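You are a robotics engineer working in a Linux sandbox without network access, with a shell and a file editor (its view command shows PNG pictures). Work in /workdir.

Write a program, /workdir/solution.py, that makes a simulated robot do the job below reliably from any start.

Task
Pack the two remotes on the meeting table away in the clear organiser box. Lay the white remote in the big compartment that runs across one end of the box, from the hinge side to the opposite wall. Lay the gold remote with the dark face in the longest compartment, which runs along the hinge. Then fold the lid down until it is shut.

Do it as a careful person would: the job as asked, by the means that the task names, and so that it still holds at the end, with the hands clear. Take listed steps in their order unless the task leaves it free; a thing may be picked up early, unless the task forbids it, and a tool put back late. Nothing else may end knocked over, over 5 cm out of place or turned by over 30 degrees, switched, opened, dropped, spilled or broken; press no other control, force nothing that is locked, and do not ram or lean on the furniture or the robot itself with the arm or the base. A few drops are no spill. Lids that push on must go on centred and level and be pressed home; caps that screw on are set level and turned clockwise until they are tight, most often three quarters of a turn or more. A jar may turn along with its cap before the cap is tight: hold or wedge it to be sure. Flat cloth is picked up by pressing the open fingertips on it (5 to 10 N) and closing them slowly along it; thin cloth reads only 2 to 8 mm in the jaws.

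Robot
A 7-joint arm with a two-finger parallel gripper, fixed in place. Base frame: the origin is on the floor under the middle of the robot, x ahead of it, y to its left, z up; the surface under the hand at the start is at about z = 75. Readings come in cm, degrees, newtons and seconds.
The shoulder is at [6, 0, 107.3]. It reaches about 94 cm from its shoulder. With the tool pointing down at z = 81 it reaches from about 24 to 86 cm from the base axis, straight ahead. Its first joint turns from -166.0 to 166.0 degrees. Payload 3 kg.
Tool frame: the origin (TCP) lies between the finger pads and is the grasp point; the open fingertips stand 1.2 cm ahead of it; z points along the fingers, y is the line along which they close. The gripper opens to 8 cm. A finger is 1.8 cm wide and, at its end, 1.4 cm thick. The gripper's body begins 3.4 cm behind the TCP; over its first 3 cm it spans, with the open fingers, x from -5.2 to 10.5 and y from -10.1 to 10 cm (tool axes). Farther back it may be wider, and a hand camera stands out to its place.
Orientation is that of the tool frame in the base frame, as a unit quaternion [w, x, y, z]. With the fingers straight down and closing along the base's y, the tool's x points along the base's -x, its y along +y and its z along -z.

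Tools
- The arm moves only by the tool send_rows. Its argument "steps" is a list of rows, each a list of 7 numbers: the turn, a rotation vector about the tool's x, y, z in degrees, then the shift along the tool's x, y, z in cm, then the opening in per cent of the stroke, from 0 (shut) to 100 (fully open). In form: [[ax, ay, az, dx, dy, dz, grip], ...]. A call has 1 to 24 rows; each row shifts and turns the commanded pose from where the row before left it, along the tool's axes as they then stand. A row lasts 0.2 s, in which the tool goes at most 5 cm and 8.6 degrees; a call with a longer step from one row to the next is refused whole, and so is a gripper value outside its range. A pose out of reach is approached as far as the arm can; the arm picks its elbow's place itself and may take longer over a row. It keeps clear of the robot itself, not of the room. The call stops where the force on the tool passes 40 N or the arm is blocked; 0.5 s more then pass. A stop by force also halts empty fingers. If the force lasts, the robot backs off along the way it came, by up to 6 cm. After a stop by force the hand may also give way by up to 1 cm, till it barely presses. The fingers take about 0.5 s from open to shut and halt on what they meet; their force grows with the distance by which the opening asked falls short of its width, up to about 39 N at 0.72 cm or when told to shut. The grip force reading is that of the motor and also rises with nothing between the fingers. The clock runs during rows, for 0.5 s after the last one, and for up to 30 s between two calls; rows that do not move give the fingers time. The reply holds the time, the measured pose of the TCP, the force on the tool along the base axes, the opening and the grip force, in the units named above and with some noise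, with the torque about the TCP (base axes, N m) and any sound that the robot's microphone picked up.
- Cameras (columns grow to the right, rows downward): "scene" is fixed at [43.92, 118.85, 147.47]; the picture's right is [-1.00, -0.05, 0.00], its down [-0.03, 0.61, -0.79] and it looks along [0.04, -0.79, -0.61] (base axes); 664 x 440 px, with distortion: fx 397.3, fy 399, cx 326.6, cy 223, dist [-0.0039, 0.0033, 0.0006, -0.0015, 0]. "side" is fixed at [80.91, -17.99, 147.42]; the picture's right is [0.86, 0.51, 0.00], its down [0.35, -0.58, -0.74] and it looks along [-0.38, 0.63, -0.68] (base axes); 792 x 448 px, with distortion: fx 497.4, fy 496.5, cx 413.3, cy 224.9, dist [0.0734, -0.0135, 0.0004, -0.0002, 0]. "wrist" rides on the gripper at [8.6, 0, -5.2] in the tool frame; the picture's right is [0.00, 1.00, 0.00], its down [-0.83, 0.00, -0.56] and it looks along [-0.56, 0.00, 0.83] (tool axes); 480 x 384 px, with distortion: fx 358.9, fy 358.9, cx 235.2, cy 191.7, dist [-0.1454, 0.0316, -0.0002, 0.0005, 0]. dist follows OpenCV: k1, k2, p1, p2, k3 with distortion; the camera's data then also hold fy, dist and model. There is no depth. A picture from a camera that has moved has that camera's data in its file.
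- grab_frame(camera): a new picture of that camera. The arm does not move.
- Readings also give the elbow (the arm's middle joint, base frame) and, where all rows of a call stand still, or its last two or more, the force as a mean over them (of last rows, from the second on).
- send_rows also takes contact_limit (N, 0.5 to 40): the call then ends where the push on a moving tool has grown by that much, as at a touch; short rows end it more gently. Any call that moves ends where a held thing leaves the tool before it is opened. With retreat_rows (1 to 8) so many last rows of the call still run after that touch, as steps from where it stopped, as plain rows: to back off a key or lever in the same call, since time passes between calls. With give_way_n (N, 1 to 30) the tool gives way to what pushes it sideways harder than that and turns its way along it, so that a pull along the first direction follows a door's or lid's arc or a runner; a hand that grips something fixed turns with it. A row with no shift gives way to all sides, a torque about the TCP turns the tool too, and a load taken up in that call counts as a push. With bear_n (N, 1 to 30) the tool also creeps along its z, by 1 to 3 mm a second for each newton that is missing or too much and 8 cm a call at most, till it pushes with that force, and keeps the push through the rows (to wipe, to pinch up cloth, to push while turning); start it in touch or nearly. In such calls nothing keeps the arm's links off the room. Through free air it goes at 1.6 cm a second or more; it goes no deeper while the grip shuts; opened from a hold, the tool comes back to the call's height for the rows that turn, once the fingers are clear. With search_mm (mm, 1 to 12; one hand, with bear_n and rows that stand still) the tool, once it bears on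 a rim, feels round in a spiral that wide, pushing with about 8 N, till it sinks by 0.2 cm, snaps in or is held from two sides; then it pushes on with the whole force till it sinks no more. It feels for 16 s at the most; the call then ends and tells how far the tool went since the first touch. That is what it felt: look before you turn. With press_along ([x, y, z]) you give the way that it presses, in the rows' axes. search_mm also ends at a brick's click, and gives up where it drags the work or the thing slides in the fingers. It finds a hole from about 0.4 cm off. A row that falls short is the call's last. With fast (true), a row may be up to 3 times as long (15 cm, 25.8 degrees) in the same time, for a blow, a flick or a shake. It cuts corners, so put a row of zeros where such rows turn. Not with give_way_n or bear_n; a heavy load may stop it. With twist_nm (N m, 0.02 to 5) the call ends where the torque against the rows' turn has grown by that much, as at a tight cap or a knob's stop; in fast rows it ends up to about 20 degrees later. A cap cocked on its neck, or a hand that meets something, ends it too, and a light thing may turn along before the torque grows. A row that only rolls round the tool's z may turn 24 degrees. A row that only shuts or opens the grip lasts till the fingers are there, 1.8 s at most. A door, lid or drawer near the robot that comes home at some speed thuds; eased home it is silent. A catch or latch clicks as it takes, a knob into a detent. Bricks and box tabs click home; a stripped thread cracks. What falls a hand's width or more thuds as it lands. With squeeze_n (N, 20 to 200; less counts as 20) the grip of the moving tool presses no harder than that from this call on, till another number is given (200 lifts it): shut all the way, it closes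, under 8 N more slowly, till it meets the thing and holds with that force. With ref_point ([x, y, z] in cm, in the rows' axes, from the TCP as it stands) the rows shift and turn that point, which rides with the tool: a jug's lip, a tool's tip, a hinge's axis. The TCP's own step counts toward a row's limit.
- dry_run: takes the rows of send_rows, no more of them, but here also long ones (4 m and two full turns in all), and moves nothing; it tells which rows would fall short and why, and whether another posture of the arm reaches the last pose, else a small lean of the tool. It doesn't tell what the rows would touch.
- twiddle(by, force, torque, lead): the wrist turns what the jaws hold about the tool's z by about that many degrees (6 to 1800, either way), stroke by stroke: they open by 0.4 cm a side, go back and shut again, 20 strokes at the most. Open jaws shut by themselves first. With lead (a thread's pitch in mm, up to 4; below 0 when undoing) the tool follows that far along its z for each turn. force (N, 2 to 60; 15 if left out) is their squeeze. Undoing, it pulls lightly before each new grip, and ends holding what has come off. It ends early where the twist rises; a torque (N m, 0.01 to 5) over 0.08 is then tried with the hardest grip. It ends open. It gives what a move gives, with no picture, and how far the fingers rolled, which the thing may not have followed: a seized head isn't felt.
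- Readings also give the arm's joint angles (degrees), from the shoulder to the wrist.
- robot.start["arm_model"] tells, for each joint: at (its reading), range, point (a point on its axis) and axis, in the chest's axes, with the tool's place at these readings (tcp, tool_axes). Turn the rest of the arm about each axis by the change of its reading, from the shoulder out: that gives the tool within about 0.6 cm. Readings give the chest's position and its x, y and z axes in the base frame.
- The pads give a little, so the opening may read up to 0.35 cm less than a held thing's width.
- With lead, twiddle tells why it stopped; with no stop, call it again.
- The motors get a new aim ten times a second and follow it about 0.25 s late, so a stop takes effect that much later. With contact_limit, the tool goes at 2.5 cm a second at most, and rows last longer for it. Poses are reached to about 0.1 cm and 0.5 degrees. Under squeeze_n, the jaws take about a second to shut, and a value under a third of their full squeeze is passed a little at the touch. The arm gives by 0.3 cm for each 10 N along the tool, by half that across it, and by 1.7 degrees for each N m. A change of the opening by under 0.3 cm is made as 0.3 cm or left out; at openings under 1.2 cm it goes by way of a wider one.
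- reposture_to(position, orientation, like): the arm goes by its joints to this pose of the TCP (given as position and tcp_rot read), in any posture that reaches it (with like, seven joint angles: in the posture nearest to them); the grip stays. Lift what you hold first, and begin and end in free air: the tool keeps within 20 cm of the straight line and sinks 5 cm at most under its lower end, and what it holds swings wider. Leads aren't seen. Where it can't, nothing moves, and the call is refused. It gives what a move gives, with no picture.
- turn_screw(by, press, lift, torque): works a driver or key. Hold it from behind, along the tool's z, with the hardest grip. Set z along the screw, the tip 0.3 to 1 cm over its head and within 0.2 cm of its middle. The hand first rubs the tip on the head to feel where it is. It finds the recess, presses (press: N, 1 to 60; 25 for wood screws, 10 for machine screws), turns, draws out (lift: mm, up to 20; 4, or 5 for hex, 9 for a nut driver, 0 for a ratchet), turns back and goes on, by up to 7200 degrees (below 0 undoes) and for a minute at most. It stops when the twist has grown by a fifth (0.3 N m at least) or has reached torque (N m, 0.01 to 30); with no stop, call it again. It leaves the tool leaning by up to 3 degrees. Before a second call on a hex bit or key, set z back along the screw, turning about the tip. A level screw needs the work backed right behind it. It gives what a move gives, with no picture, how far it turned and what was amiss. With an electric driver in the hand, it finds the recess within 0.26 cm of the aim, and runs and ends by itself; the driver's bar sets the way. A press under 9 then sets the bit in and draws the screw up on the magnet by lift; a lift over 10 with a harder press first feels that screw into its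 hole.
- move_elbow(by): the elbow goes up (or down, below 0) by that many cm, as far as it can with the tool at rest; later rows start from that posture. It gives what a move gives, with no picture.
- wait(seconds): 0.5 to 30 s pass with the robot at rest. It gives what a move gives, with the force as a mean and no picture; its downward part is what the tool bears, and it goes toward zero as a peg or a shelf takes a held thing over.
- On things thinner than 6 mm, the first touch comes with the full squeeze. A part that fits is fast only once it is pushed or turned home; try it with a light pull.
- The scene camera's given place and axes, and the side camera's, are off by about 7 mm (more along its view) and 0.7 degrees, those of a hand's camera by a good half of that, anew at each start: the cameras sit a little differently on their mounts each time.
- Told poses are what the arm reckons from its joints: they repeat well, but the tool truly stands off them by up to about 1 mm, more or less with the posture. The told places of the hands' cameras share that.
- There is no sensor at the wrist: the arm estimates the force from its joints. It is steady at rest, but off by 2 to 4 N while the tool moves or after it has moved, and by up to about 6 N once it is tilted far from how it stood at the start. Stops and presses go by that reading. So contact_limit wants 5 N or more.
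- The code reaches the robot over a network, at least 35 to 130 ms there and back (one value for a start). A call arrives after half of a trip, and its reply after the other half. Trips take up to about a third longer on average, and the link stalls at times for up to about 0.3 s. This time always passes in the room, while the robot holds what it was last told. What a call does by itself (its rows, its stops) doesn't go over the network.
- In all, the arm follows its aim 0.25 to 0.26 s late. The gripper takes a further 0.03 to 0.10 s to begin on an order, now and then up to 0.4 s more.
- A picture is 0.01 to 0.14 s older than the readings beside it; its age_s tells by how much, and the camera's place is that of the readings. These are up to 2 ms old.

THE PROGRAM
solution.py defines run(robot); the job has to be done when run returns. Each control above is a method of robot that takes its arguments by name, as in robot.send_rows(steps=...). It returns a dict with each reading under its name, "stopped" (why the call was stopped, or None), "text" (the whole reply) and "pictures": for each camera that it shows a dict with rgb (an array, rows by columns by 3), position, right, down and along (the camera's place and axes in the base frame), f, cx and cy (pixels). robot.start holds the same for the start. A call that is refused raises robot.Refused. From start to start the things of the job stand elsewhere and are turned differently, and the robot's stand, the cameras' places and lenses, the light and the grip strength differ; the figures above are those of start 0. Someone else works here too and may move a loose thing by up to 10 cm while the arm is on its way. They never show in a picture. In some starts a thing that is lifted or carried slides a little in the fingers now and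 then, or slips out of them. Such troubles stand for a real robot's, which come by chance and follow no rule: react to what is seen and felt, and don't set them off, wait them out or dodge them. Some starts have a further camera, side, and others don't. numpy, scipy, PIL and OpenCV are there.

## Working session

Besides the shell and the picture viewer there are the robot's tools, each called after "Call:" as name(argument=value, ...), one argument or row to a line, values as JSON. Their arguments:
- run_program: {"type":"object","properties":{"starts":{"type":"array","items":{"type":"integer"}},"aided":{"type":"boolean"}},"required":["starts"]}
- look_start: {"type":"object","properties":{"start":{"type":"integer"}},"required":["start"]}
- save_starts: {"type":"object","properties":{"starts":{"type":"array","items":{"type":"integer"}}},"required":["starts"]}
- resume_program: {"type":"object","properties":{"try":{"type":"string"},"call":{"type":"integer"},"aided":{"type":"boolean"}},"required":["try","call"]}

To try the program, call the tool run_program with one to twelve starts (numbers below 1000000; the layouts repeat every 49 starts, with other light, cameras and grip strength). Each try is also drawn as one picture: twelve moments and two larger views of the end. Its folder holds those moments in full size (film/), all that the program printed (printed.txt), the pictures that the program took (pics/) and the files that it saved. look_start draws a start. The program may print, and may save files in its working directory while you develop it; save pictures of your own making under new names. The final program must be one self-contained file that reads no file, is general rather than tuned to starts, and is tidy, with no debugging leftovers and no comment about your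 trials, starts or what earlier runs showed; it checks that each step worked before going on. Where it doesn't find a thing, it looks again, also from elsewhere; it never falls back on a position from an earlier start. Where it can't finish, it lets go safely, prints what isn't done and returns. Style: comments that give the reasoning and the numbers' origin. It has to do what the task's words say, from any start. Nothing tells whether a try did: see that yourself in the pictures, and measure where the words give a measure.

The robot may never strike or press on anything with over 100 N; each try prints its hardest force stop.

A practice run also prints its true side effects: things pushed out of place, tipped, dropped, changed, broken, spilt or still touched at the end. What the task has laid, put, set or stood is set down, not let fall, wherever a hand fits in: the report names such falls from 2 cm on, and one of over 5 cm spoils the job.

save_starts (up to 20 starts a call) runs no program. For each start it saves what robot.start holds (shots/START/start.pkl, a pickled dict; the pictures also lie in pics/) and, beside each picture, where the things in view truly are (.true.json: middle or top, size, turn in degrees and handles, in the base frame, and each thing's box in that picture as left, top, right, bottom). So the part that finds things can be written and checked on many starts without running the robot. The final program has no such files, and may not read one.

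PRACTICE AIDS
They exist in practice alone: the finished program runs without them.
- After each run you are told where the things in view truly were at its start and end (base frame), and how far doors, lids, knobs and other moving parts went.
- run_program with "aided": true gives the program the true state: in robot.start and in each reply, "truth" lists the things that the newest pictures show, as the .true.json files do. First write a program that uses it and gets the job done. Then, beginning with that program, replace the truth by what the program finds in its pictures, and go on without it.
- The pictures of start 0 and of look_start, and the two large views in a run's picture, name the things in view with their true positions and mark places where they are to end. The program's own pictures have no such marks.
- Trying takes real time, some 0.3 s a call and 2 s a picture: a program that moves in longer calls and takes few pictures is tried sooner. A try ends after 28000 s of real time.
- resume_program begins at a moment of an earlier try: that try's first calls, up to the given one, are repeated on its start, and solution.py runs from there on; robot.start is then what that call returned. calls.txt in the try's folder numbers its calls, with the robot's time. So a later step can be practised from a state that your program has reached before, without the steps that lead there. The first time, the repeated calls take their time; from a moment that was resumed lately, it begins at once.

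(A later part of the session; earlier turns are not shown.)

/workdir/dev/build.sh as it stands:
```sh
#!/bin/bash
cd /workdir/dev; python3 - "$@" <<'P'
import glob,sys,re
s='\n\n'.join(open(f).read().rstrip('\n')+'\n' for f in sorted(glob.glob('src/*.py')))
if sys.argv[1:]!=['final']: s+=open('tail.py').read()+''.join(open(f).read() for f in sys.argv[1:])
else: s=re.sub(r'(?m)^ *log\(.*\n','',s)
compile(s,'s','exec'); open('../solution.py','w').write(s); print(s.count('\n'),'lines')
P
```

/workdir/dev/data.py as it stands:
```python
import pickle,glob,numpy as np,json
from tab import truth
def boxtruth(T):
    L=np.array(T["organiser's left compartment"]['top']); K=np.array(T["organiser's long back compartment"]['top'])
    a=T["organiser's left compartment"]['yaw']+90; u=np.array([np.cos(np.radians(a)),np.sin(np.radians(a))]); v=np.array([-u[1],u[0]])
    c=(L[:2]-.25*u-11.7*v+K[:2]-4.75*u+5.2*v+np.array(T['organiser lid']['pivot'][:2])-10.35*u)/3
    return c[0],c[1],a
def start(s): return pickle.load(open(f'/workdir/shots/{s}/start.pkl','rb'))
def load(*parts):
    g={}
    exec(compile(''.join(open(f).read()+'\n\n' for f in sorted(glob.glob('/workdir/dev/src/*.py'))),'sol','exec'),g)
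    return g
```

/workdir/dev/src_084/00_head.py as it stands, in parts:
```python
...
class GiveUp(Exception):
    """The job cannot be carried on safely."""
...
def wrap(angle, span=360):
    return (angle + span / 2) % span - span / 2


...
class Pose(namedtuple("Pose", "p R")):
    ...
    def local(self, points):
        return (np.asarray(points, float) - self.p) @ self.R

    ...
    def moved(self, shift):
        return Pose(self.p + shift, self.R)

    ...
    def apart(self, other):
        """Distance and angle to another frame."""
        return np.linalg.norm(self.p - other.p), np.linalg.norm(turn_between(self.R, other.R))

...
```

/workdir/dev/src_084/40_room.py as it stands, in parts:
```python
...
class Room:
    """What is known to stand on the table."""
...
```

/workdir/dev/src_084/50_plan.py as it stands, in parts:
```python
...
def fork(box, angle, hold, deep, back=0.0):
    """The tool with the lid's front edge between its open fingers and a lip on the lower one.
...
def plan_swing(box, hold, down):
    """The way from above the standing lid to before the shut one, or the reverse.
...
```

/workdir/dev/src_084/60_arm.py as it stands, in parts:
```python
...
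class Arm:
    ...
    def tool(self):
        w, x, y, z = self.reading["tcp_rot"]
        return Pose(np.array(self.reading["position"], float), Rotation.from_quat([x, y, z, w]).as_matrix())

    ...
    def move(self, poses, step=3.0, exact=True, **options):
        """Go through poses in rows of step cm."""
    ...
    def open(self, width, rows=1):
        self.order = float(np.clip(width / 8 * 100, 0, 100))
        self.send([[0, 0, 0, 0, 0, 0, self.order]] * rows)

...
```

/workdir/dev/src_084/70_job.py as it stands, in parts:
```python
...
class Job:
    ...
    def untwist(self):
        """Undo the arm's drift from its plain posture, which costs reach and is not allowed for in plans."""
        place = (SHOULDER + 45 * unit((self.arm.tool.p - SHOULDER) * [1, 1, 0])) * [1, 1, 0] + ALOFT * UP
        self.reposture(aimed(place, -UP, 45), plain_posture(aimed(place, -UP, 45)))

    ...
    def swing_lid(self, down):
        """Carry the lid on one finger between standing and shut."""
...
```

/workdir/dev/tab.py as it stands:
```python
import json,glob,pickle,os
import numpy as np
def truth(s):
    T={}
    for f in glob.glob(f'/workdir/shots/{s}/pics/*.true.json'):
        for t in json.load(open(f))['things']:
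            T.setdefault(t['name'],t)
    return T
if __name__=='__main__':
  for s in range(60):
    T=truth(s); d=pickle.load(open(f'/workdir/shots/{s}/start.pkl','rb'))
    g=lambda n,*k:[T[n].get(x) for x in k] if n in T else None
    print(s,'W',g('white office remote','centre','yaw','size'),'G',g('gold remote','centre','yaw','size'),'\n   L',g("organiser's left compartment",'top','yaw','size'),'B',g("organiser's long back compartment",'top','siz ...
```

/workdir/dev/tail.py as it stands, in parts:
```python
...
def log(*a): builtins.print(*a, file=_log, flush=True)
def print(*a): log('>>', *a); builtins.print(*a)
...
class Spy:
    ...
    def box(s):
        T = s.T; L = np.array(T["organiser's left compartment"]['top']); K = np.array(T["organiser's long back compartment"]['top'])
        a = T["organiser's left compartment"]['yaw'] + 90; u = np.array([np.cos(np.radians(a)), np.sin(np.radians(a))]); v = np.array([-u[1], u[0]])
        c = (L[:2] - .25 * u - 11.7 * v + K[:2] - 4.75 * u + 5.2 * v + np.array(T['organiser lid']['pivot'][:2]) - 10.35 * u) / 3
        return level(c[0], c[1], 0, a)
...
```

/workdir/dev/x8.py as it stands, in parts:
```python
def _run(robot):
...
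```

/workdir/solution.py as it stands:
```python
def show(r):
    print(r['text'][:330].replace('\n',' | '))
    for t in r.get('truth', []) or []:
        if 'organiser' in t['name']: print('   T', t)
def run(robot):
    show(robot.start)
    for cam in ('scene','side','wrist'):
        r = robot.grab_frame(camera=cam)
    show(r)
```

Call:
resume_program(
  try="084_start261",
  call=106,
  aided=true,
)

```text
start 261: the program ran to its end; ended at 241 s after 3 calls; force stops 0; side effects: organiser lid is still touched; picture: runs/085_start261/film.png
truly, at the start (base frame, cm): white office remote middle [77.8, 47.9, 75.9], turned -34.0 degrees; organiser's left compartment top [58.7, 47.7, 75.2], turned -90.0 degrees; gold remote middle [41.0, 40.2, 75.9], turned -161.0 degrees; organiser's long back compartment top [63.2, 30.8, 75.2], turned -90.0 degrees; organiser lid middle [69.1, 36.0, 90.4], turned to 86.0 degrees (shut 0.0, open 191.0); organiser latch middle [67.0, 36.0, 101.0], turned to 26.0 degrees (shut 0.0, open 80.0); power key middle [40.2, 39.1, 76.9], slid to -0.0 (shut 0.0, open 0.1); fan key middle [41.3, 39.4, 76.9], slid to -0.0 (shut 0.0, open 0.1); turbo key middle [39.8, 40.1, 76.9], slid to -0.0 (shut 0.0, open 0.1); mode key middle [42.4, 39.8, 76.9], slid to -0.0 (shut 0.0, open 0.1); sleep key middle [40.9, 40.5, 76.9], slid to -0.0 (shut 0.0, open 0.1); light key middle [39.5, 41.0, 76.9], slid to -0.0 (shut 0.0, open 0.1); quiet key middle [40.6, 41.4, 76.9], slid to -0.0 (shut 0.0, open 0.1); lock key middle [39.2, 41.9, 76.9], slid to -0.0 (shut 0.0, open 0.1); clean key middle [40.3, 42.3, 76.9], slid to -0.0 (shut 0.0, open 0.1); plus key middle [39.1, 43.1, 76.9], slid to -0.0 (shut 0.0, open 0.1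)
truly, at the end (base frame, cm): white office remote middle [46.6, 59.9, 75.9], turned -30.0 degrees; organiser's left compartment top [59.1, 47.8, 75.2], turned -91.0 degrees; gold remote middle [41.0, 40.2, 75.9], turned -161.0 degrees; organiser's long back compartment top [63.4, 30.8, 75.2], turned -91.0 degrees; organiser lid middle [59.1, 36.0, 81.8], turned to 2.8 degrees (shut 0.0, open 191.0); organiser latch middle [48.3, 36.1, 81.0], turned to 26.0 degrees (shut 0.0, open 80.0); organiser box middle [58.7, 36.0, 77.7], turned -91.0 degrees; fan key middle [47.2, 59.1, 76.9], slid to -0.0 (shut 0.0, open 0.1); plus key middle [48.5, 60.2, 76.9], slid to -0.0 (shut 0.0, open 0.1); mode key middle [45.6, 60.0, 76.9], slid to -0.0 (shut 0.0, open 0.1); power key middle [47.2, 61.0, 76.9], slid to -0.0 (shut 0.0, open 0.1); minus key middle [45.9, 61.7, 76.9], slid to -0.0 (shut 0.0, open 0.1); pen cap middle [63.1, 13.7, 75.8], turned -96.0 degrees; pen barrel middle [56.2, 10.9, 75.6], turned 176.0 degrees; pen cap middle [61.1, 11.5, 75.8], turned 81.0 degrees; pen barrel middle [58.8, 7.1, 75.6], turned 146.0 degrees
truly, parts that move: organiser lid turns from 0 (shut) to 191 (open) degrees: 86 at the start, -0 to 86 on the way, 2.8 at the end; organiser latch turns from 0 (shut) to 80 (open) degrees: 26 at the start, 26 to 26 on the way, 26 at the end; power key slides from 0 (shut) to 1 (open) mm: -0 at the start, -0 to -0 on the way, -0 at the end; fan key slides from 0 (shut) to 1 (open) mm: -0 at the start, -0 to -0 on the way, -0 at the end; turbo key slides from 0 (shut) to 1 (open) mm: -0 at the start, -0 to -0 on the way, -0 at the end; mode key slides from 0 (shut) to 1 (open) mm: -0 at the start, -0 to -0 on the way, -0 at the end; sleep key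 slides from 0 (shut) to 1 (open) mm: -0 at the start, -0 to -0 on the way, -0 at the end; light key slides from 0 (shut) to 1 (open) mm: -0 at the start, -0 to -0 on the way, -0 at the end
t: 240.3 | position: [50.05, 39.75, 83.91] | tcp_rot: [0.25, -0.659, 0.662, -0.253] | ft_force: [0.6, 0.1, -2.5] | moment: [0.02, -0.03, 0.08] | grip_width: 5.2 | gripper_force: 0.1 | joint angles: [72.5, 29.7, -30.8, 123.6, -85.4, 15.7, 40.3] | elbow: [16.59, 19.6, 131.2] | joints allow a turn about the tool's z of: [200.0, -250.0] | chest positio
   T {'name': "organiser's left compartment", 'top': [59.1, 47.8, 75.2], 'size': [10.0, 18.5], 'yaw': -91.0}
   T {'name': "organiser's long back compartment", 'top': [63.4, 30.8, 75.2], 'size': [23.1, 9.6], 'yaw': -91.0}
   T {'name': 'organiser lid', 'centre': [59.1, 36.0, 81.8], 'handles': [[49.0, 32.7, 81.5]], 'moves': 'turns', 'axis': [0.01, 1.0, 0.0], 'pivot': [69.1, 36.0, 80.3], 'now': 2.8, 'shut_open': [0.0, 191.0]}
   T {'name': 'organiser latch', 'centre': [48.3, 36.1, 81.0], 'handles': [[47.9, 36.2, 80.5]], 'moves': 'turns', 'axis': [0.01, 1.0, 0.0], 'pivot': [48.8, 36.1, 81.9], 'now': 26.0, 'shut_open': [0.0, 80.0]}
   T {'name': 'organiser box', 'centre': [58.7, 36.0, 77.7], 'size': [34.1, 19.6, 5.5], 'yaw': -91.0, 'tilt': 0, 'foot_top_z': [75.0, 80.5]}
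taken
   T {'name': "organiser's left compartment", 'top': [59.1, 47.8, 75.2], 'size': [10.0, 18.5], 'yaw': -91.0}
   T {'name': "organiser's long back compartment", 'top': [63.4, 30.8, 75.2], 'size': [23.1, 9.6], 'yaw': -91.0}
   T {'name': 'organiser lid', 'centre': [59.1, 36.0, 81.8], 'handles': [[49.0, 32.7, 81.5]], 'moves': 'turns', 'axis': [0.01, 1.0, 0.0], 'pivot': [69.1, 36.0, 80.3], 'now': 2.8, 'shut_open': [0.0, 191.0]}
   T {'name': 'organiser latch', 'centre': [48.3, 36.1, 81.0], 'handles': [[47.9, 36.2, 80.4]], 'moves': 'turns', 'axis': [0.01, 1.0, 0.0], 'pivot': [48.8, 36.1, 81.9], 'now': 26.0, 'shut_open': [0.0, 80.0]}
   T {'name': 'organiser box', 'centre': [58.7, 36.0, 77.7], 'size': [34.1, 19.6, 5.5], 'yaw': -91.0, 'tilt': 0, 'foot_top_z': [75.0, 80.5]}
```

Call:
resume_program(
  try="084_start261",
  call=108,
  aided=true,
)

```text
start 261: the program ran to its end; ended at 247 s after 3 calls; force stops 0; side effects: none; picture: runs/086_start261/film.png
truly, at the start (base frame, cm): white office remote middle [77.8, 47.9, 75.9], turned -34.0 degrees; organiser's left compartment top [58.7, 47.7, 75.2], turned -90.0 degrees; gold remote middle [41.0, 40.2, 75.9], turned -161.0 degrees; organiser's long back compartment top [63.2, 30.8, 75.2], turned -90.0 degrees; organiser lid middle [69.1, 36.0, 90.4], turned to 86.0 degrees (shut 0.0, open 191.0); organiser latch middle [67.0, 36.0, 101.0], turned to 26.0 degrees (shut 0.0, open 80.0); power key middle [40.2, 39.1, 76.9], slid to -0.0 (shut 0.0, open 0.1); fan key middle [41.3, 39.4, 76.9], slid to -0.0 (shut 0.0, open 0.1); turbo key middle [39.8, 40.1, 76.9], slid to -0.0 (shut 0.0, open 0.1); mode key middle [42.4, 39.8, 76.9], slid to -0.0 (shut 0.0, open 0.1); sleep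 key middle [40.9, 40.5, 76.9], slid to -0.0 (shut 0.0, open 0.1); light key middle [39.5, 41.0, 76.9], slid to -0.0 (shut 0.0, open 0.1); quiet key middle [40.6, 41.4, 76.9], slid to -0.0 (shut 0.0, open 0.1); lock key middle [39.2, 41.9, 76.9], slid to -0.0 (shut 0.0, open 0.1); clean key middle [40.3, 42.3, 76.9], slid to -0.0 (shut 0.0, open 0.1); plus key middle [39.1, 43.1, 76.9], slid to -0.0 (shut 0.0, open 0.1)
truly, at the end (base frame, cm): white office remote middle [46.6, 59.9, 75.9], turned -30.0 degrees; organiser's left compartment top [59.4, 47.7, 75.2], turned -91.0 degrees; gold remote middle [41.0, 40.2, 75.9], turned -161.0 degrees; organiser's long back compartment top [63.7, 30.8, 75.2], turned -91.0 degrees; organiser lid middle [59.2, 36.0, 81.3], turned to -0.0 degrees (shut 0.0, open 191.0); organiser latch middle [48.6, 36.1, 80.0], turned to 26.0 degrees (shut 0.0, open 80.0); organiser box middle [59.0, 36.0, 77.7], turned -91.0 degrees; fan key middle [47.2, 59.1, 76.9], slid to -0.0 (shut 0.0, open 0.1); plus key middle [48.5, 60.2, 76.9], slid to -0.0 (shut 0.0, open 0.1); mode key middle [45.6, 60.0, 76.9], slid to -0.0 (shut 0.0, open 0.1); power key middle [47.2, 61.0, 76.9], slid to -0.0 (shut 0.0, open 0.1); minus key middle [45.9, 61.7, 76.9], slid to -0.0 (shut 0.0, open 0.1); pen cap middle [63.1, 13.7, 75.8], turned -96.0 degrees; pen cap middle [61.1, 11.5, 75.8], turned 81.0 degrees; pen barrel middle [56.2, 10.9, 75.6], turned 176.0 degrees; pen barrel middle [58.8, 7.1, 75.6], turned 146.0 degrees
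truly, parts that move: organiser lid turns from 0 (shut) to 191 (open) degrees: 86 at the start, -0 to 86 on the way, -0 at the end; organiser latch turns from 0 (shut) to 80 (open) degrees: 26 at the start, 26 to 26 on the way, 26 at the end; power key slides from 0 (shut) to 1 (open) mm: -0 at the start, -0 to -0 on the way, -0 at the end; fan key slides from 0 (shut) to 1 (open) mm: -0 at the start, -0 to -0 on the way, -0 at the end; turbo key slides from 0 (shut) to 1 (open) mm: -0 at the start, -0 to -0 on the way, -0 at the end; mode key slides from 0 (shut) to 1 (open) mm: -0 at the start, -0 to -0 on the way, -0 at the end; sleep key slides from 0 (shut) to 1 (open) mm: -0 at the start, -0 to -0 on the way, -0 at the end; light key slides from 0 (shut) to 1 (open) mm: -0 at the start, -0 to -0 on the way, -0 at the end
t: 246.5 | position: [57.02, 39.77, 97.91] | tcp_rot: [0.251, -0.66, 0.661, -0.256] | ft_force: [1.8, 0.2, -0.6] | moment: [-0.09, 0.05, 0.11] | grip_width: 5.2 | gripper_force: 0.1 | joint angles: [63.9, 16.7, -26.2, 120.8, -61.3, 21.8, 4.6] | elbow: [16.39, 12.9, 135.4] | joints allow a turn about the tool's z of: [200.0, -210.0] | chest position
   T {'name': "organiser's left compartment", 'top': [59.4, 47.7, 75.2], 'size': [10.0, 18.5], 'yaw': -91.0}
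   T {'name': "organiser's long back compartment", 'top': [63.7, 30.8, 75.2], 'size': [23.1, 9.6], 'yaw': -91.0}
   T {'name': 'organiser lid', 'centre': [59.2, 36.0, 81.3], 'handles': [[49.2, 32.7, 80.5]], 'moves': 'turns', 'axis': [0.01, 1.0, 0.0], 'pivot': [69.3, 35.9, 80.3], 'now': -0.0, 'shut_open': [0.0, 191.0]}
   T {'name': 'organiser latch', 'centre': [48.6, 36.1, 80.0], 'handles': [[48.2, 36.1, 79.4]], 'moves': 'turns', 'axis': [0.01, 1.0, 0.0], 'pivot': [49.0, 36.1, 80.9], 'now': 26.0, 'shut_open': [0.0, 80.0]}
   T {'name': 'organiser box', 'centre': [59.0, 36.0, 77.7], 'size': [34.1, 19.6, 5.5], 'yaw': -91.0, 'tilt': 0, 'foot_top_z': [75.0, 80.5]}
taken
   T {'name': "organiser's left compartment", 'top': [59.4, 47.7, 75.2], 'size': [10.0, 18.5], 'yaw': -91.0}
   T {'name': "organiser's long back compartment", 'top': [63.7, 30.8, 75.2], 'size': [23.1, 9.6], 'yaw': -91.0}
   T {'name': 'organiser lid', 'centre': [59.2, 36.0, 81.3], 'handles': [[49.2, 32.7, 80.5]], 'moves': 'turns', 'axis': [0.01, 1.0, 0.0], 'pivot': [69.3, 35.9, 80.3], 'now': -0.0, 'shut_open': [0.0, 191.0]}
   T {'name': 'organiser latch', 'centre': [48.6, 36.1, 80.0], 'handles': [[48.2, 36.1, 79.4]], 'moves': 'turns', 'axis': [0.01, 1.0, 0.0], 'pivot': [49.0, 36.1, 80.9], 'now': 26.0, 'shut_open': [0.0, 80.0]}
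   T {'name': 'organiser box', 'centre': [59.0, 36.0, 77.7], 'size': [34.1, 19.6, 5.5], 'yaw': -91.0, 'tilt': 0, 'foot_top_z': [75.0, 80.5]}
```

```bash
cd /workdir/dev; cat > x57.py <<'E'

def run(robot):
    _swing = Job.swing_lid
    def swing(self, down):
        if not down and self.swings >= 3: raise GiveUp('test end')
        B = self.arm.robot.box(); log('   BOXERR', B.local(self.room.box.p), wrap(self.room.box.yaw - B.yaw))
        _swing(self, down)
    Job.swing_lid = swing
    _run(Spy(robot))
E
./build.sh x57.py
```

```text
1885 lines
```

Call:
run_program(
  starts=[261],
  aided=true,
)

```text
start 261: the program ran to its end; ended at 420 s after 201 calls; force stops 0; side effects: none; picture: runs/087_start261/film.png
truly, at the start (base frame, cm): white office remote middle [77.8, 47.9, 75.9], turned -34.0 degrees; organiser's left compartment top [58.7, 47.7, 75.2], turned -90.0 degrees; gold remote middle [41.0, 40.2, 75.9], turned -161.0 degrees; organiser's long back compartment top [63.2, 30.8, 75.2], turned -90.0 degrees; organiser lid middle [69.1, 36.0, 90.4], turned to 86.0 degrees (shut 0.0, open 191.0); organiser latch middle [67.0, 36.0, 101.0], turned to 26.0 degrees (shut 0.0, open 80.0); power key middle [40.2, 39.1, 76.9], slid to -0.0 (shut 0.0, open 0.1); fan key middle [41.3, 39.4, 76.9], slid to -0.0 (shut 0.0, open 0.1); turbo key middle [39.8, 40.1, 76.9], slid to -0.0 (shut 0.0, open 0.1); mode key middle [42.4, 39.8, 76.9], slid to -0.0 (shut 0.0, open 0.1); sleep key middle [40.9, 40.5, 76.9], slid to -0.0 (shut 0.0, open 0.1); light key middle [39.5, 41.0, 76.9], slid to -0.0 (shut 0.0, open 0.1); quiet key middle [40.6, 41.4, 76.9], slid to -0.0 (shut 0.0, open 0.1); lock key middle [39.2, 41.9, 76.9],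 slid to -0.0 (shut 0.0, open 0.1); clean key middle [40.3, 42.3, 76.9], slid to -0.0 (shut 0.0, open 0.1); plus key middle [39.1, 43.1, 76.9], slid to -0.0 (shut 0.0, open 0.1)
truly, at the end (base frame, cm): white office remote middle [59.0, 47.7, 76.1], turned -91.0 degrees; organiser's left compartment top [59.4, 47.8, 75.2], turned -91.0 degrees; gold remote middle [62.8, 32.2, 76.1], turned 176.0 degrees; organiser's long back compartment top [63.6, 30.8, 75.2], turned -91.0 degrees; organiser lid middle [59.2, 36.1, 81.3], turned to -0.0 degrees (shut 0.0, open 191.0); organiser latch middle [48.5, 36.2, 80.0], turned to 25.9 degrees (shut 0.0, open 80.0); organiser box middle [59.0, 36.1, 77.7], turned -91.0 degrees; power key middle [61.6, 31.4, 77.1], slid to -0.0 (shut 0.0, open 0.1); fan key middle [62.8, 31.3, 77.1], slid to -0.0 (shut 0.0, open 0.1); sleep key middle [62.9, 32.5, 77.1], slid to -0.0 (shut 0.0, open 0.1); plus key middle [62.2, 35.5, 77.1], slid to -0.0 (shut 0.0, open 0.1); mode key middle [63.9, 31.2, 77.1], slid to -0.0 (shut 0.0, open 0.1); minus key middle [64.0, 35.4, 77.1], slid to -0.0 (shut 0.0, open 0.1); lock key middle [55.1, 46.5, 77.1], slid to -0.0 (shut 0.0, open 0.1); light key middle [56.1, 46.5, 77.1], slid to -0.0 (shut 0.0, open 0.1); turbo key middle [57.2, 46.5, 77.1], slid to -0.0 (shut 0.0, open 0.1)
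truly, parts that move: organiser lid turns from 0 (shut) to 191 (open) degrees: 86 at the start, -0 to 86 on the way, -0 at the end; organiser latch turns from 0 (shut) to 80 (open) degrees: 26 at the start, 25.9 to 26 on the way, 25.9 at the end; power key slides from 0 (shut) to 1 (open) mm: -0 at the start, -0 to -0 on the way, -0 at the end; fan key slides from 0 (shut) to 1 (open) mm: -0 at the start, -0 to -0 on the way, -0 at the end; turbo key slides from 0 (shut) to 1 (open) mm: -0 at the start, -0 to -0 on the way, -0 at the end; mode key slides from 0 (shut) to 1 (open) mm: -0 at the start, -0 to -0 on the way, -0 at the end; sleep key slides from 0 (shut) to 1 (open) mm: -0 at the start, -0 to -0 on the way, -0 at the end; light key slides from 0 (shut) to 1 (open) mm: -0 at the start, -0 to -0 on the way, -0 at the end
```

```bash
cd /workdir/dev; grep -v "^#.* pic" ../runs/087_start261/log.txt | cut -c1-190 | grep -A22 "BOXERR" | grep -v boxcheck | sed -n 20,48p; echo; for f in ../runs/0[3-7]*/log.txt; do n=$(grep -c "swing_lid<advance" $f); if [ $n -gt 0 ]; then echo -n "$(basename $(dirname $f)):$(grep -c 'reposture_to.*begin_swing<swing_lid<advance' $f) "; fi; done
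```

```text
== refit_box box [58.54 36.05] -0.35 fix [ 0.11 -0.68 -0.51 -0.24  0.27 -0.03] 0.0s True
   label 0.75983083 [ 0.03 -0.    0.09]
--
   BOXERR [-0.14  0.02  0.  ] -0.3153200668570548
   hold 42 38.46417265667087 [ 83.2  -11.37 -30.96 126.54 -54.66  48.12  -5.56] [ 0.   -0.67 -0.74]
#99 t222.5  reposture<begin_swing<swing_lid<swing<advance n3 p[42.33, 53.41, 115.07] F[1.8, -1.4, -1.6] w7.99 q[39, 16, 20, 86, -6, 78, 4]   
#100 t224.8 reposture_to reposture<reposture<begin_swing<swing_lid<swing<ad n0 p[47.0, 39.7, 115.0] F[2.4, -0.8, -0.2] w7.99 q[79, -11, -27, 127, -54, 48, -6]   
#104 t227.3  open<begin_swing<swing_lid<swing<advance n1 p[47.0, 39.71, 115.01] F[2.7, -0.9, -0.3] w5.18 q[79, -11, -27, 127, -54, 48, -6]   
#105 t230.2  begin_swing<swing_lid<swing<advance n11 p[47.1, 39.76, 82.99] F[0.2, 0.1, -1.4] w5.18 q[75, 28, -30, 126, -89, 18, 46]   
#106 t235.2  swing_lid<swing<advance n22 p[50.05, 39.75, 84.16] F[0.9, 0.1, -2.4] w5.18 q[73, 29, -31, 124, -86, 16, 41]   
     lid 3.6 box [58.7 36.2] -1 | [-12.4  23.4  75.9] 61 0 | [-17.8   3.7  75.9] -70 0
#107 t236.1  swing_lid<swing<advance n1 p[50.13, 39.63, 84.43] F[0.9, 0.0, -1.9] w5.2 q[73, 29, -31, 124, -86, 16, 41]   
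     lid 4.4 box [58.8 36. ] 0 | [-12.1  23.8  75.9] 60 0 | [-17.8   4.2  75.9] -71 0
#108 t241.2  swing_lid<swing<advance n22 p[56.99, 39.69, 97.84] F[0.5, -0.2, -1.6] w5.18 q[64, 17, -26, 121, -61, 22, 4]   
     lid 47.6 box [59.  36.1] -1 | [-12.8  23.5  75.9] 61 0 | [-18.1   3.8  75.9] -70 0
#109 t245.1  swing_lid<swing<advance n16 p[68.08, 39.56, 102.04] F[0.4, -1.1, -0.9] w5.18 q[38, 29, -5, 89, -8, 50, -51]   
     lid 79.9 box [59.  36.1] -1 | [-12.8  23.5  75.9] 61 0 | [-18.1   3.8  75.9] -70 0
#110 t248.8  swing_lid<swing<advance n15 p[70.11, 39.57, 103.11] F[1.0, -0.9, -1.8] w5.18 q[35, 35, -3, 76, -4, 61, -55]   
     lid 85.8 box [59.  36.1] -1 | [-12.8  23.5  75.9] 61 0 | [-18.1   3.8  75.9] -70 0
#111 t250.3  swing_lid<swing<advance n4 p[69.51, 39.51, 106.58] F[0.2, -0.4, -2.4] w5.18 q[37, 33, -5, 74, -3, 65, -56]   
#113 t253.2  go<inspect n10 p[47.72, 29.09, 107.16] F[1.0, 0.1, -0.7] w5.18 q[41, -6, -6, 126, -1, 61, 0]   
#114 t254.3  open<inspect n1 p[47.76, 29.12, 107.14] F[1.8, -1.9, -0.7] w7.99 q[41, -6, -6, 126, -1, 61, 0]   
   met 0.9791666666666666 [58.9  36.07  0.  ] -0.6888079279686738
== refit_box box [58.9  36.07] -0.69 fix [ 0.11 -0.68 -0.51 -0.24  0.27 -0.03] 0.1s True
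--
   BOXERR [-0.13 -0.02  0.  ] 0.2783176154047453
   hold 54 44.34452433484918 [ 28.8   29.32   7.56  68.16  -9.88  74.78 -52.22] [ 0.   -0.17 -0.98]
#183 t387.3  reposture<begin_swing<swing_lid<swing<fold_lid n2 p[48.01, 29.23, 115.01] F[1.6, -0.7, -2.2] w8.0 q[57, -10, -20, 117, -4, 72, 3]   
#184 t389.6 reposture_to reposture<reposture<begin_swing<swing_lid<swing<fo n0 p[67.87, 39.56, 114.93] F[1.7, -1.6, -0.7] w8.0 q[28, 30, 8, 68, -10, 75, -52]   

042_start16:1 042_start24:1 042_start36:1 042_start46:1 050_start114:1 050_start122:1 050_start134:1 050_start144:1 054_start134:1 054_start144:1 
```

```bash
cd /workdir/dev; cat > x58.py <<'E'

def run(robot):
    spy = Spy(robot); pics = {'wrist': spy.grab_frame(camera='wrist')['pictures']['wrist']}
    spy.grab_frame(camera='scene')
    spy.start = dict(robot.start, pictures=pics)
    arm = Arm(spy); arm.open(FORK_GAP)
    side = -1 if arm.tool.R[1, 0] * 0 else None
    B = spy.box()
    hold = min(HOLDS, key=lambda h: sum(plan_swing(B, h, False)[0].apart(arm.tool)))
    builtins.print(hold)
    def swing_for(box, lean0, lean1, a0, a1):
        angles = np.r_[-3, 0, 2, 5, np.linspace(8, STANDING + 0.7, 14)]
        depths = np.interp(angles, [45, 72], [0, -0.18])
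        arc = [fork(box, a, hold._replace(lean=np.interp(a, [a0, a1], [lean0, lean1])), d) for a, d in zip(angles, depths)]
        return [arc[0].moved(box.R @ [-3, 0, 1.5]), arc[0].moved(box.R @ [-1.5, 0, 0]), *arc]
    def state():
        spy.grab_frame(camera='scene'); return spy.T['organiser lid']['now'], spy.box()
    for err, *var in TRIALS:
        _, B = state(); box = B.moved(B.R @ [err, 0, 0])
        sw = swing_for(box, *var)
        arm.move([sw[0]], 1.5); arm.move(sw[1:6], 0.3)
        a1, B1 = state()
        arm.move(sw[6:9], 0.8); a2, B2 = state()
        arm.move(sw[9:16], 0.8); a3, B3 = state()
        builtins.print(err, var, 'lid', a1, a2, a3, 'creep', [round(B.local(b.p)[0], 2) for b in (B1, B2, B3)], flush=True)
        if a3 > 20:
            back = swing_for(B3, *var)
            arm.move(back[5:16][::-1], 1.0); arm.move(back[:5][::-1], 0.6)
        else:
            arm.move([sw[0].moved(6 * UP), sw[0]], 3)
E
cat > /tmp/t.py <<'E'
TRIALS = [(e, *v) for e in (-0.15, -0.3) for v in ((42, 42, 2, 10), (42, 54, 2, 10), (42, 60, 2, 14))] + [(-0.4, 42, 54, 2, 10), (-0.4, 42, 60, 2, 14)]
E
./build.sh x58.py /tmp/t.py
```

```text
1907 lines
```

Call:
resume_program(
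  try="087_start261",
  call=105,
  aided=true,
)

```text
start 261: the program ran to its end; ended at 378 s after 85 calls; force stops 0; side effects: none; picture: runs/088_start261/film.png
truly, at the start (base frame, cm): white office remote middle [77.8, 47.9, 75.9], turned -34.0 degrees; organiser's left compartment top [58.7, 47.7, 75.2], turned -90.0 degrees; gold remote middle [41.0, 40.2, 75.9], turned -161.0 degrees; organiser's long back compartment top [63.2, 30.8, 75.2], turned -90.0 degrees; organiser lid middle [69.1, 36.0, 90.4], turned to 86.0 degrees (shut 0.0, open 191.0); organiser latch middle [67.0, 36.0, 101.0], turned to 26.0 degrees (shut 0.0, open 80.0); power key middle [40.2, 39.1, 76.9], slid to -0.0 (shut 0.0, open 0.1); fan key middle [41.3, 39.4, 76.9], slid to -0.0 (shut 0.0, open 0.1); turbo key middle [39.8, 40.1, 76.9], slid to -0.0 (shut 0.0, open 0.1); mode key middle [42.4, 39.8, 76.9], slid to -0.0 (shut 0.0, open 0.1); sleep key middle [40.9, 40.5, 76.9], slid to -0.0 (shut 0.0, open 0.1); light key middle [39.5, 41.0, 76.9], slid to -0.0 (shut 0.0, open 0.1); quiet key middle [40.6, 41.4, 76.9], slid to -0.0 (shut 0.0, open 0.1); lock key middle [39.2, 41.9, 76.9], slid to -0.0 (shut 0.0, open 0.1); clean key middle [40.3, 42.3, 76.9], slid to -0.0 (shut 0.0, open 0.1); plus key middle [39.1, 43.1, 76.9], slid to -0.0 (shut 0.0, open 0.1)
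truly, at the end (base frame, cm): white office remote middle [46.7, 59.8, 75.9], turned -30.0 degrees; organiser's left compartment top [60.7, 47.4, 75.2], turned -91.0 degrees; gold remote middle [41.0, 40.2, 75.9], turned -161.0 degrees; organiser's long back compartment top [64.8, 30.4, 75.2], turned -91.0 degrees; organiser lid middle [60.4, 35.7, 81.3], turned to -0.0 degrees (shut 0.0, open 191.0); organiser latch middle [49.7, 36.0, 80.0], turned to 25.9 degrees (shut 0.0, open 80.0); mode key middle [42.4, 39.8, 76.9], slid to -0.0 (shut 0.0, open 0.1); swing key middle [42.0, 40.9, 76.9], slid to -0.0 (shut 0.0, open 0.1); eco key middle [41.7, 41.8, 76.9], slid to -0.0 (shut 0.0, open 0.1); organiser box middle [60.2, 35.7, 77.7], turned -91.0 degrees; fan key middle [47.3, 58.9, 76.9], slid to -0.0 (shut 0.0, open 0.1); mode key middle [45.7, 59.8, 76.9], slid to -0.0 (shut 0.0, open 0.1); plus key middle [48.6, 60.0, 76.9], slid to -0.0 (shut 0.0, open 0.1); power key middle [47.3, 60.8, 76.9], slid to -0.0 (shut 0.0, open 0.1); minus key middle [46.0, 61.6, 76.9], slid to -0.0 (shut 0.0, open 0.1); pen cap middle [63.1, 13.7, 75.8], turned -96.0 degrees
truly, parts that move: organiser lid turns from 0 (shut) to 191 (open) degrees: 86 at the start, -0 to 86 on the way, -0 at the end; organiser latch turns from 0 (shut) to 80 (open) degrees: 26 at the start, 25.9 to 26 on the way, 25.9 at the end; power key slides from 0 (shut) to 1 (open) mm: -0 at the start, -0 to -0 on the way, -0 at the end; fan key slides from 0 (shut) to 1 (open) mm: -0 at the start, -0 to -0 on the way, -0 at the end; turbo key slides from 0 (shut) to 1 (open) mm: -0 at the start, -0 to -0 on the way, -0 at the end; mode key slides from 0 (shut) to 1 (open) mm: -0 at the start, -0 to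 -0 on the way, -0 at the end; sleep key slides from 0 (shut) to 1 (open) mm: -0 at the start, -0 to -0 on the way, -0 at the end; light key slides from 0 (shut) to 1 (open) mm: -0 at the start, -0 to -0 on the way, -0 at the end
Hold(lean=42, v=3.6, side=-1)
-0.15 [42, 42, 2, 10] lid 3.9 -0.0 -0.0 creep [np.float64(0.16), np.float64(0.16), np.float64(0.16)]
-0.15 [42, 54, 2, 10] lid 4.2 -0.0 -0.0 creep [np.float64(0.2), np.float64(0.4), np.float64(0.4)]
-0.15 [42, 60, 2, 14] lid 4.2 19.5 61.8 creep [np.float64(0.27), np.float64(0.34), np.float64(0.34)]
-0.3 [42, 42, 2, 10] lid -0.0 -0.0 -0.0 creep [np.float64(0.1), np.float64(0.1), np.float64(0.1)]
-0.3 [42, 54, 2, 10] lid -0.0 -0.0 -0.0 creep [np.float64(0.03), np.float64(0.03), np.float64(0.03)]
-0.3 [42, 60, 2, 14] lid -0.0 -0.0 -0.0 creep [np.float64(0.07), np.float64(0.07), np.float64(0.07)]
-0.4 [42, 54, 2, 10] lid -0.0 -0.0 -0.0 creep [np.float64(0.0), np.float64(0.0), np.float64(0.0)]
-0.4 [42, 60, 2, 14] lid -0.0 -0.0 -0.0 creep [np.float64(0.0), np.float64(0.0), np.float64(0.0)]
```

```bash
cd /workdir/dev; sed -i 's/\[round(B.local(b.p)\[0\], 2) for/[round(float(B.local(b.p)[0]), 2) for/' x58.py; cat > /tmp/t.py <<'E'
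TRIALS = [(e, *v) for e in (0.0, 0.15, 0.3) for v in ((42, 42, 2, 10), (42, 54, 0, 8), (42, 60, 0, 12))] 
E
./build.sh x58.py /tmp/t.py
```

```text
1907 lines
```

Call:
resume_program(
  try="087_start261",
  call=105,
  aided=true,
)

```text
start 261: the program ran to its end; ended at 430 s after 103 calls; force stops 0; side effects: organiser was pushed out of place; picture: runs/089_start261/film.png
truly, at the start (base frame, cm): white office remote middle [77.8, 47.9, 75.9], turned -34.0 degrees; organiser's left compartment top [58.7, 47.7, 75.2], turned -90.0 degrees; gold remote middle [41.0, 40.2, 75.9], turned -161.0 degrees; organiser's long back compartment top [63.2, 30.8, 75.2], turned -90.0 degrees; organiser lid middle [69.1, 36.0, 90.4], turned to 86.0 degrees (shut 0.0, open 191.0); organiser latch middle [67.0, 36.0, 101.0], turned to 26.0 degrees (shut 0.0, open 80.0); power key middle [40.2, 39.1, 76.9], slid to -0.0 (shut 0.0, open 0.1); fan key middle [41.3, 39.4, 76.9], slid to -0.0 (shut 0.0, open 0.1); turbo key middle [39.8, 40.1, 76.9], slid to -0.0 (shut 0.0, open 0.1); mode key middle [42.4, 39.8, 76.9], slid to -0.0 (shut 0.0, open 0.1); sleep key middle [40.9, 40.5, 76.9], slid to -0.0 (shut 0.0, open 0.1); light key middle [39.5, 41.0, 76.9], slid to -0.0 (shut 0.0, open 0.1); quiet key middle [40.6, 41.4, 76.9], slid to -0.0 (shut 0.0, open 0.1); lock key middle [39.2, 41.9, 76.9], slid to -0.0 (shut 0.0, open 0.1); clean key middle [40.3, 42.3, 76.9], slid to -0.0 (shut 0.0, open 0.1); plus key middle [39.1, 43.1, 76.9], slid to -0.0 (shut 0.0, open 0.1)
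truly, at the end (base frame, cm): white office remote middle [46.7, 59.8, 75.9], turned -30.0 degrees; organiser's left compartment top [67.1, 45.6, 75.2], turned -93.0 degrees; gold remote middle [41.0, 40.2, 75.9], turned -161.0 degrees; organiser's long back compartment top [70.6, 28.5, 75.2], turned -93.0 degrees; organiser lid middle [66.4, 33.9, 81.3], turned to -0.0 degrees (shut 0.0, open 191.0); organiser latch middle [55.7, 34.5, 80.0], turned to 25.8 degrees (shut 0.0, open 80.0); organiser box middle [66.1, 33.9, 77.7], turned -93.0 degrees; fan key middle [47.3, 58.9, 76.9], slid to -0.0 (shut 0.0, open 0.1); plus key middle [48.6, 60.0, 76.9], slid to -0.0 (shut 0.0, open 0.1); mode key middle [45.7, 59.8, 76.9], slid to -0.0 (shut 0.0, open 0.1); power key middle [47.3, 60.8, 76.9], slid to -0.0 (shut 0.0, open 0.1); minus key middle [46.0, 61.6, 76.9], slid to -0.0 (shut 0.0, open 0.1); pen cap middle [63.1, 13.7, 75.8], turned -96.0 degrees; pen cap middle [61.1, 11.5, 75.8], turned 81.0 degrees; pen barrel middle [56.2, 10.9, 75.6], turned 176.0 degrees; pen barrel middle [58.8, 7.1, 75.6], turned 146.0 degrees
truly, parts that move: organiser lid turns from 0 (shut) to 191 (open) degrees: 86 at the start, -0 to 86 on the way, -0 at the end; organiser latch turns from 0 (shut) to 80 (open) degrees: 26 at the start, 25.8 to 26 on the way, 25.8 at the end; power key slides from 0 (shut) to 1 (open) mm: -0 at the start, -0 to -0 on the way, -0 at the end; fan key slides from 0 (shut) to 1 (open) mm: -0 at the start, -0 to -0 on the way, -0 at the end; turbo key slides from 0 (shut) to 1 (open) mm: -0 at the start, -0 to -0 on the way, -0 at the end; mode key slides from 0 (shut) to 1 (open) mm: -0 at the start, -0 to -0 on the way, -0 at the end; sleep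 key slides from 0 (shut) to 1 (open) mm: -0 at the start, -0 to -0 on the way, -0 at the end; light key slides from 0 (shut) to 1 (open) mm: -0 at the start, -0 to -0 on the way, -0 at the end
Hold(lean=42, v=3.6, side=-1)
0.0 [42, 42, 2, 10] lid 4.5 19.2 61.6 creep [0.13, 0.4, 0.46]
0.0 [42, 54, 0, 8] lid 4.2 19.2 61.8 creep [0.34, 0.47, 0.5]
0.0 [42, 60, 0, 12] lid 4.1 -0.0 -0.0 creep [0.34, 0.54, 0.54]
0.15 [42, 42, 2, 10] lid 4.9 19.3 61.9 creep [0.17, 0.51, 0.67]
0.15 [42, 54, 0, 8] lid -0.0 -0.0 -0.0 creep [0.66, 0.66, 0.66]
0.15 [42, 60, 0, 12] lid -0.0 -0.0 -0.0 creep [0.54, 0.54, 0.54]
0.3 [42, 42, 2, 10] lid 5.4 19.7 62.0 creep [0.24, 0.47, 0.64]
0.3 [42, 54, 0, 8] lid 4.3 -0.0 -0.0 creep [0.78, 0.81, 0.81]
0.3 [42, 60, 0, 12] lid 4.6 19.7 61.8 creep [0.58, 0.75, 0.78]
```

```bash
cd /workdir/dev; cat > x59.py <<'E'

def run(robot):
    spy = Spy(robot); job = Job(spy); arm = job.arm
    def state():
        spy.grab_frame(camera='scene'); return spy.T['organiser lid']['now'], spy.box()
    job.check_box = lambda: None
    job.room = Room(spy.box(), STANDING); job.untwist()
    for err, lean in TRIALS:
        a, B = state(); job.room.box = B; job.swings = 0
        if a > 100: break
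        if a > 40:
            job.room.lid = STANDING; HOLDS[:] = ALL; job.swing_lid(True)
        job.room.lid = FOLDED
        _, B = state(); job.room.box = B.moved(B.R @ [err, 0, 0])
        HOLDS[:] = [h for h in ALL if h.lean == lean]
        job.swing_lid(False)
        a, B1 = state()
        builtins.print(err, lean, 'lid', a, 'creep', B.local(B1.p)[:2], 'yaw', B1.yaw - B.yaw, flush=True)
        job.room.lid = STANDING if a > 40 else FOLDED
ALL = list(HOLDS)
E
cat > /tmp/t.py <<'E'
TRIALS = [(e, l) for l in (54, 48, 42) for e in (-0.15, 0.05, 0.25, 0.45)]
E
./build.sh x59.py /tmp/t.py; python3 - <<'P'
from data import *
import glob
for s in range(49):
    try: T=start(s)
    except Exception as e: continue
P
grep -H "lid 8" ../runs/0[4-7]*/log.txt | awk -F: '!s[$1]++' | sed 's/.*runs.//; s/.log.txt//' | cut -c1-120 | tail -30
```

```text
1897 lines
067_start238:     lid 86.0 box [44.  53.4] 90 | [-2.6 11.6 78.9] 0 22 | [-17.4 -13.2  75.9] -89 0
068_start213:     lid 86.0 box [58.4 36. ] 0 | [10.8 22.8 75.9] 166 0 | [-22.2 -17.6  75.9] 94 0
068_start214:     lid 86.0 box [58.4 26. ] 0 | [-12.1  44.4  75.9] 126 0 | [-19.3 -22.4  75.9] -93 0
068_start216:     lid 86.0 box [58.4 31. ] 0 | [12.5 29.7 75.9] 62 0 | [-18.6  20.6  75.9] 14 0
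068_start217:     lid 86.0 box [53.4 31. ] 0 | [ 3.9 40.3 75.9] 72 0 | [-15.5  -3.3  75.9] 102 0
068_start218:     lid 86.0 box [58.4 31. ] 0 | [-21.3  37.8  75.9] 47 0 | [-18.3  13.1  75.9] 9 0
068_start219:     lid 86.0 box [68.9 20.8] 45 | [ 0.8 46.6 75.9] -90 0 | [-24.1   7.7  75.9] 78 0
068_start221:     lid 86.0 box [22.9 59.7] 45 | [-7.1 21.3 75.9] -175 0 | [-24.8 -20.3  75.9] -108 0
068_start223:     lid 86.0 box [ 66.8 -22.9] -45 | [-8.2 46.4 75.9] -123 0 | [-18.7  -6.2  75.9] 82 0
068_start225:     lid 86.0 box [53.4 31. ] 0 | [-15.2  15.5  75.9] 83 0 | [-18.7  -4.1  75.9] 135 0
068_start226:     lid 86.0 box [58.4 31. ] 0 | [-14.2  30.8  75.9] 88 0 | [-20.4   5.8  75.9] -153 0
069_start213:     lid 86.0 box [58.4 36. ] 0 | [10.8 22.8 75.9] 166 0 | [-22.2 -17.6  75.9] 94 0
070_start213:     lid 86.0 box [58.4 36. ] 0 | [ 0.3 11.5 76.1] -180 0 | [-13.2  13.6  77.3] -68 90
071_start213:     lid 86.0 box [58.4 36. ] 0 | [ 0.3 11.5 76.1] -180 0 | [-13.2  13.6  77.3] -68 90
072_start213:     lid 86.0 box [58.4 36. ] 0 | [ 0.3 11.5 76.1] -180 0 | [-13.2  13.6  77.3] -68 90
073_start222:     lid 86.0 box [53.4 31. ] 0 | [ 0.3 11.6 76.1] 179 0 | [ 8.2 -4.1 77.5] 92 90
074_start222:     lid 86.0 box [53.4 31. ] 0 | [ 0.3 11.6 76.1] 179 0 | [ 8.2 -4.1 77.5] 92 90
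075_start200:     lid 86.0 box [58.4 31. ] 0 | [-5.5 35.3 75.9] -135 0 | [-20.2  15.4  75.9] -158 0
075_start201:     lid 86.0 box [63.4 31. ] 0 | [-19.4  29.   75.9] 76 0 | [-17.3   5.2  75.9] 59 0
075_start202:     lid 86.0 box [53.4 26. ] 0 | [-15.9  43.3  75.9] -11 0 | [-18.6  10.   75.9] -88 0
075_start203:     lid 86.0 box [53.4 36. ] 0 | [ 8.8 31.4 75.9] -144 0 | [-20.  -20.4  75.9] -53 0
075_start204:     lid 86.0 box [53.4 31. ] 0 | [-4.4 41.7 75.9] 14 0 | [-22.6 -23.2  75.9] 20 0
075_start205:     lid 86.0 box [54.7 35. ] 45 | [15.5 32.4 75.9] -56 0 | [-18.7  21.7  75.9] -36 0
075_start206:     lid 86.0 box [58.4 31. ] 0 | [-8.  32.5 75.9] -117 0 | [-18.2  14.5  75.9] -131 0
075_start207:     lid 86.0 box [68.9 20.8] 45 | [19.2 37.8 75.9] 68 0 | [-15.1  17.1  75.9] -83 0
075_start208:     lid 86.0 box [47.7 42. ] 45 | [ 8.2 46.9 75.9] 2 0 | [-18.5  16.7  75.9] -110 0
075_start209:     lid 86.0 box [58.4 26. ] 0 | [-4.5 36.8 75.9] -166 0 | [-22.8  15.3  75.9] -21 0
075_start210:     lid 86.0 box [63.4 26. ] 0 | [-17.5  37.6  75.9] -78 0 | [-22.7  13.9  75.9] -111 0
075_start211:     lid 86.0 box [54.  53.4] 90 | [21.  39.3 75.9] 6 0 | [-25.7  -3.7  75.9] 90 0
079_start248:     lid 85.9 box [58.5 36. ] 0 | [-21.6  -7.1  76. ] -108 180 | [-23.6  19.8  75.9] 65 0
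```

Call:
run_program(
  starts=[203],
  aided=true,
)

```text
start 203: the program ran to its end; ended at 595 s after 304 calls; force stops 0; side effects: organiser was pushed out of place; picture: runs/090_start203/film.png
truly, at the start (base frame, cm): white office remote middle [62.2, 67.4, 75.9], turned 126.0 degrees; organiser's left compartment top [53.7, 47.7, 75.2], turned -90.0 degrees; gold remote middle [33.4, 15.6, 75.9], turned -143.0 degrees; organiser's long back compartment top [58.2, 30.8, 75.2], turned -90.0 degrees; organiser lid middle [64.1, 36.0, 90.4], turned to 86.0 degrees (shut 0.0, open 191.0); organiser latch middle [62.0, 36.0, 101.0], turned to 26.0 degrees (shut 0.0, open 80.0); minus key middle [32.1, 18.8, 76.9], slid to -0.0 (shut 0.0, open 0.1); plus key middle [30.7, 17.7, 76.9], slid to -0.0 (shut 0.0, open 0.1); pen barrel middle [51.2, 10.9, 75.6], turned 176.0 degrees
truly, at the end (base frame, cm): white office remote middle [62.2, 67.4, 75.9], turned 126.0 degrees; organiser's left compartment top [61.3, 47.3, 75.2], turned -97.0 degrees; gold remote middle [33.4, 15.6, 75.9], turned -143.0 degrees; organiser's long back compartment top [63.7, 30.0, 75.2], turned -97.0 degrees; organiser lid middle [70.2, 34.4, 90.4], turned to 86.3 degrees (shut 0.0, open 191.0); organiser latch middle [68.2, 34.6, 101.0], turned to 25.4 degrees (shut 0.0, open 80.0); organiser box middle [59.6, 35.7, 77.7], turned -97.0 degrees; cable port cover middle [85.0, 25.0, 74.4], turned -90.0 degrees; minus key middle [62.1, 65.5, 76.9], slid to -0.0 (shut 0.0, open 0.1); pen cap middle [58.1, 13.7, 75.8], turned -96.0 degrees; mode key middle [63.0, 67.0, 76.9], slid to -0.0 (shut 0.0, open 0.1); swing key middle [64.4, 67.4, 76.9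], slid to -0.0 (shut 0.0, open 0.1); power key middle [61.2, 66.7, 76.9], slid to -0.0 (shut 0.0, open 0.1); sleep key middle [63.6, 68.5, 76.9], slid to -0.0 (shut 0.0, open 0.1); fan key middle [62.0, 68.4, 76.9], slid to -0.0 (shut 0.0, open 0.1); plus key middle [60.3, 67.9, 76.9], slid to -0.0 (shut 0.0, open 0.1)
truly, parts that move: organiser lid turns from 0 (shut) to 191 (open) degrees: 86 at the start, -0 to 86.9 on the way, 86.3 at the end; organiser latch turns from 0 (shut) to 80 (open) degrees: 26 at the start, 25.4 to 26 on the way, 25.4 at the end; minus key slides from 0 (shut) to 1 (open) mm: -0 at the start, -0 to -0 on the way, -0 at the end; plus key slides from 0 (shut) to 1 (open) mm: -0 at the start, -0 to -0 on the way, -0 at the end; power key slides from 0 (shut) to 1 (open) mm: -0 at the start, -0 to -0 on the way, -0 at the end; fan key slides from 0 (shut) to 1 (open) mm: -0 at the start, -0 to -0 on the way, -0 at the end; mode key slides from 0 (shut) to 1 (open) mm: -0 at the start, -0 to -0 on the way, -0 at the end; swing key slides from 0 (shut) to 1 (open) mm: -0 at the start, -0 to -0 on the way, -0 at the end
-0.15 54 lid 85.6 creep [ 0.27 -0.07] yaw 0.0
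0.05 54 lid 86.3 creep [0.3  0.01] yaw 0.0
0.25 54 lid 86.5 creep [0.46 0.07] yaw -1.0
0.45 54 lid 86.8 creep [0.56 0.03] yaw -1.0
-0.15 48 lid 85.9 creep [0.27 0.01] yaw 0.0
0.05 48 lid 86.1 creep [ 0.44 -0.08] yaw 0.0
0.25 48 lid 86.6 creep [ 0.33 -0.02] yaw 0.0
0.45 48 lid 86.9 creep [ 0.5  -0.03] yaw 0.0
-0.15 42 lid -0.0 creep [0.09 0.13] yaw -1.0
0.05 42 lid 85.9 creep [ 0.51 -0.09] yaw 0.0
0.25 42 lid 86.5 creep [ 0.55 -0.11] yaw 0.0
0.45 42 lid 86.3 creep [ 0.78 -0.03] yaw -0.9999999999999991
```

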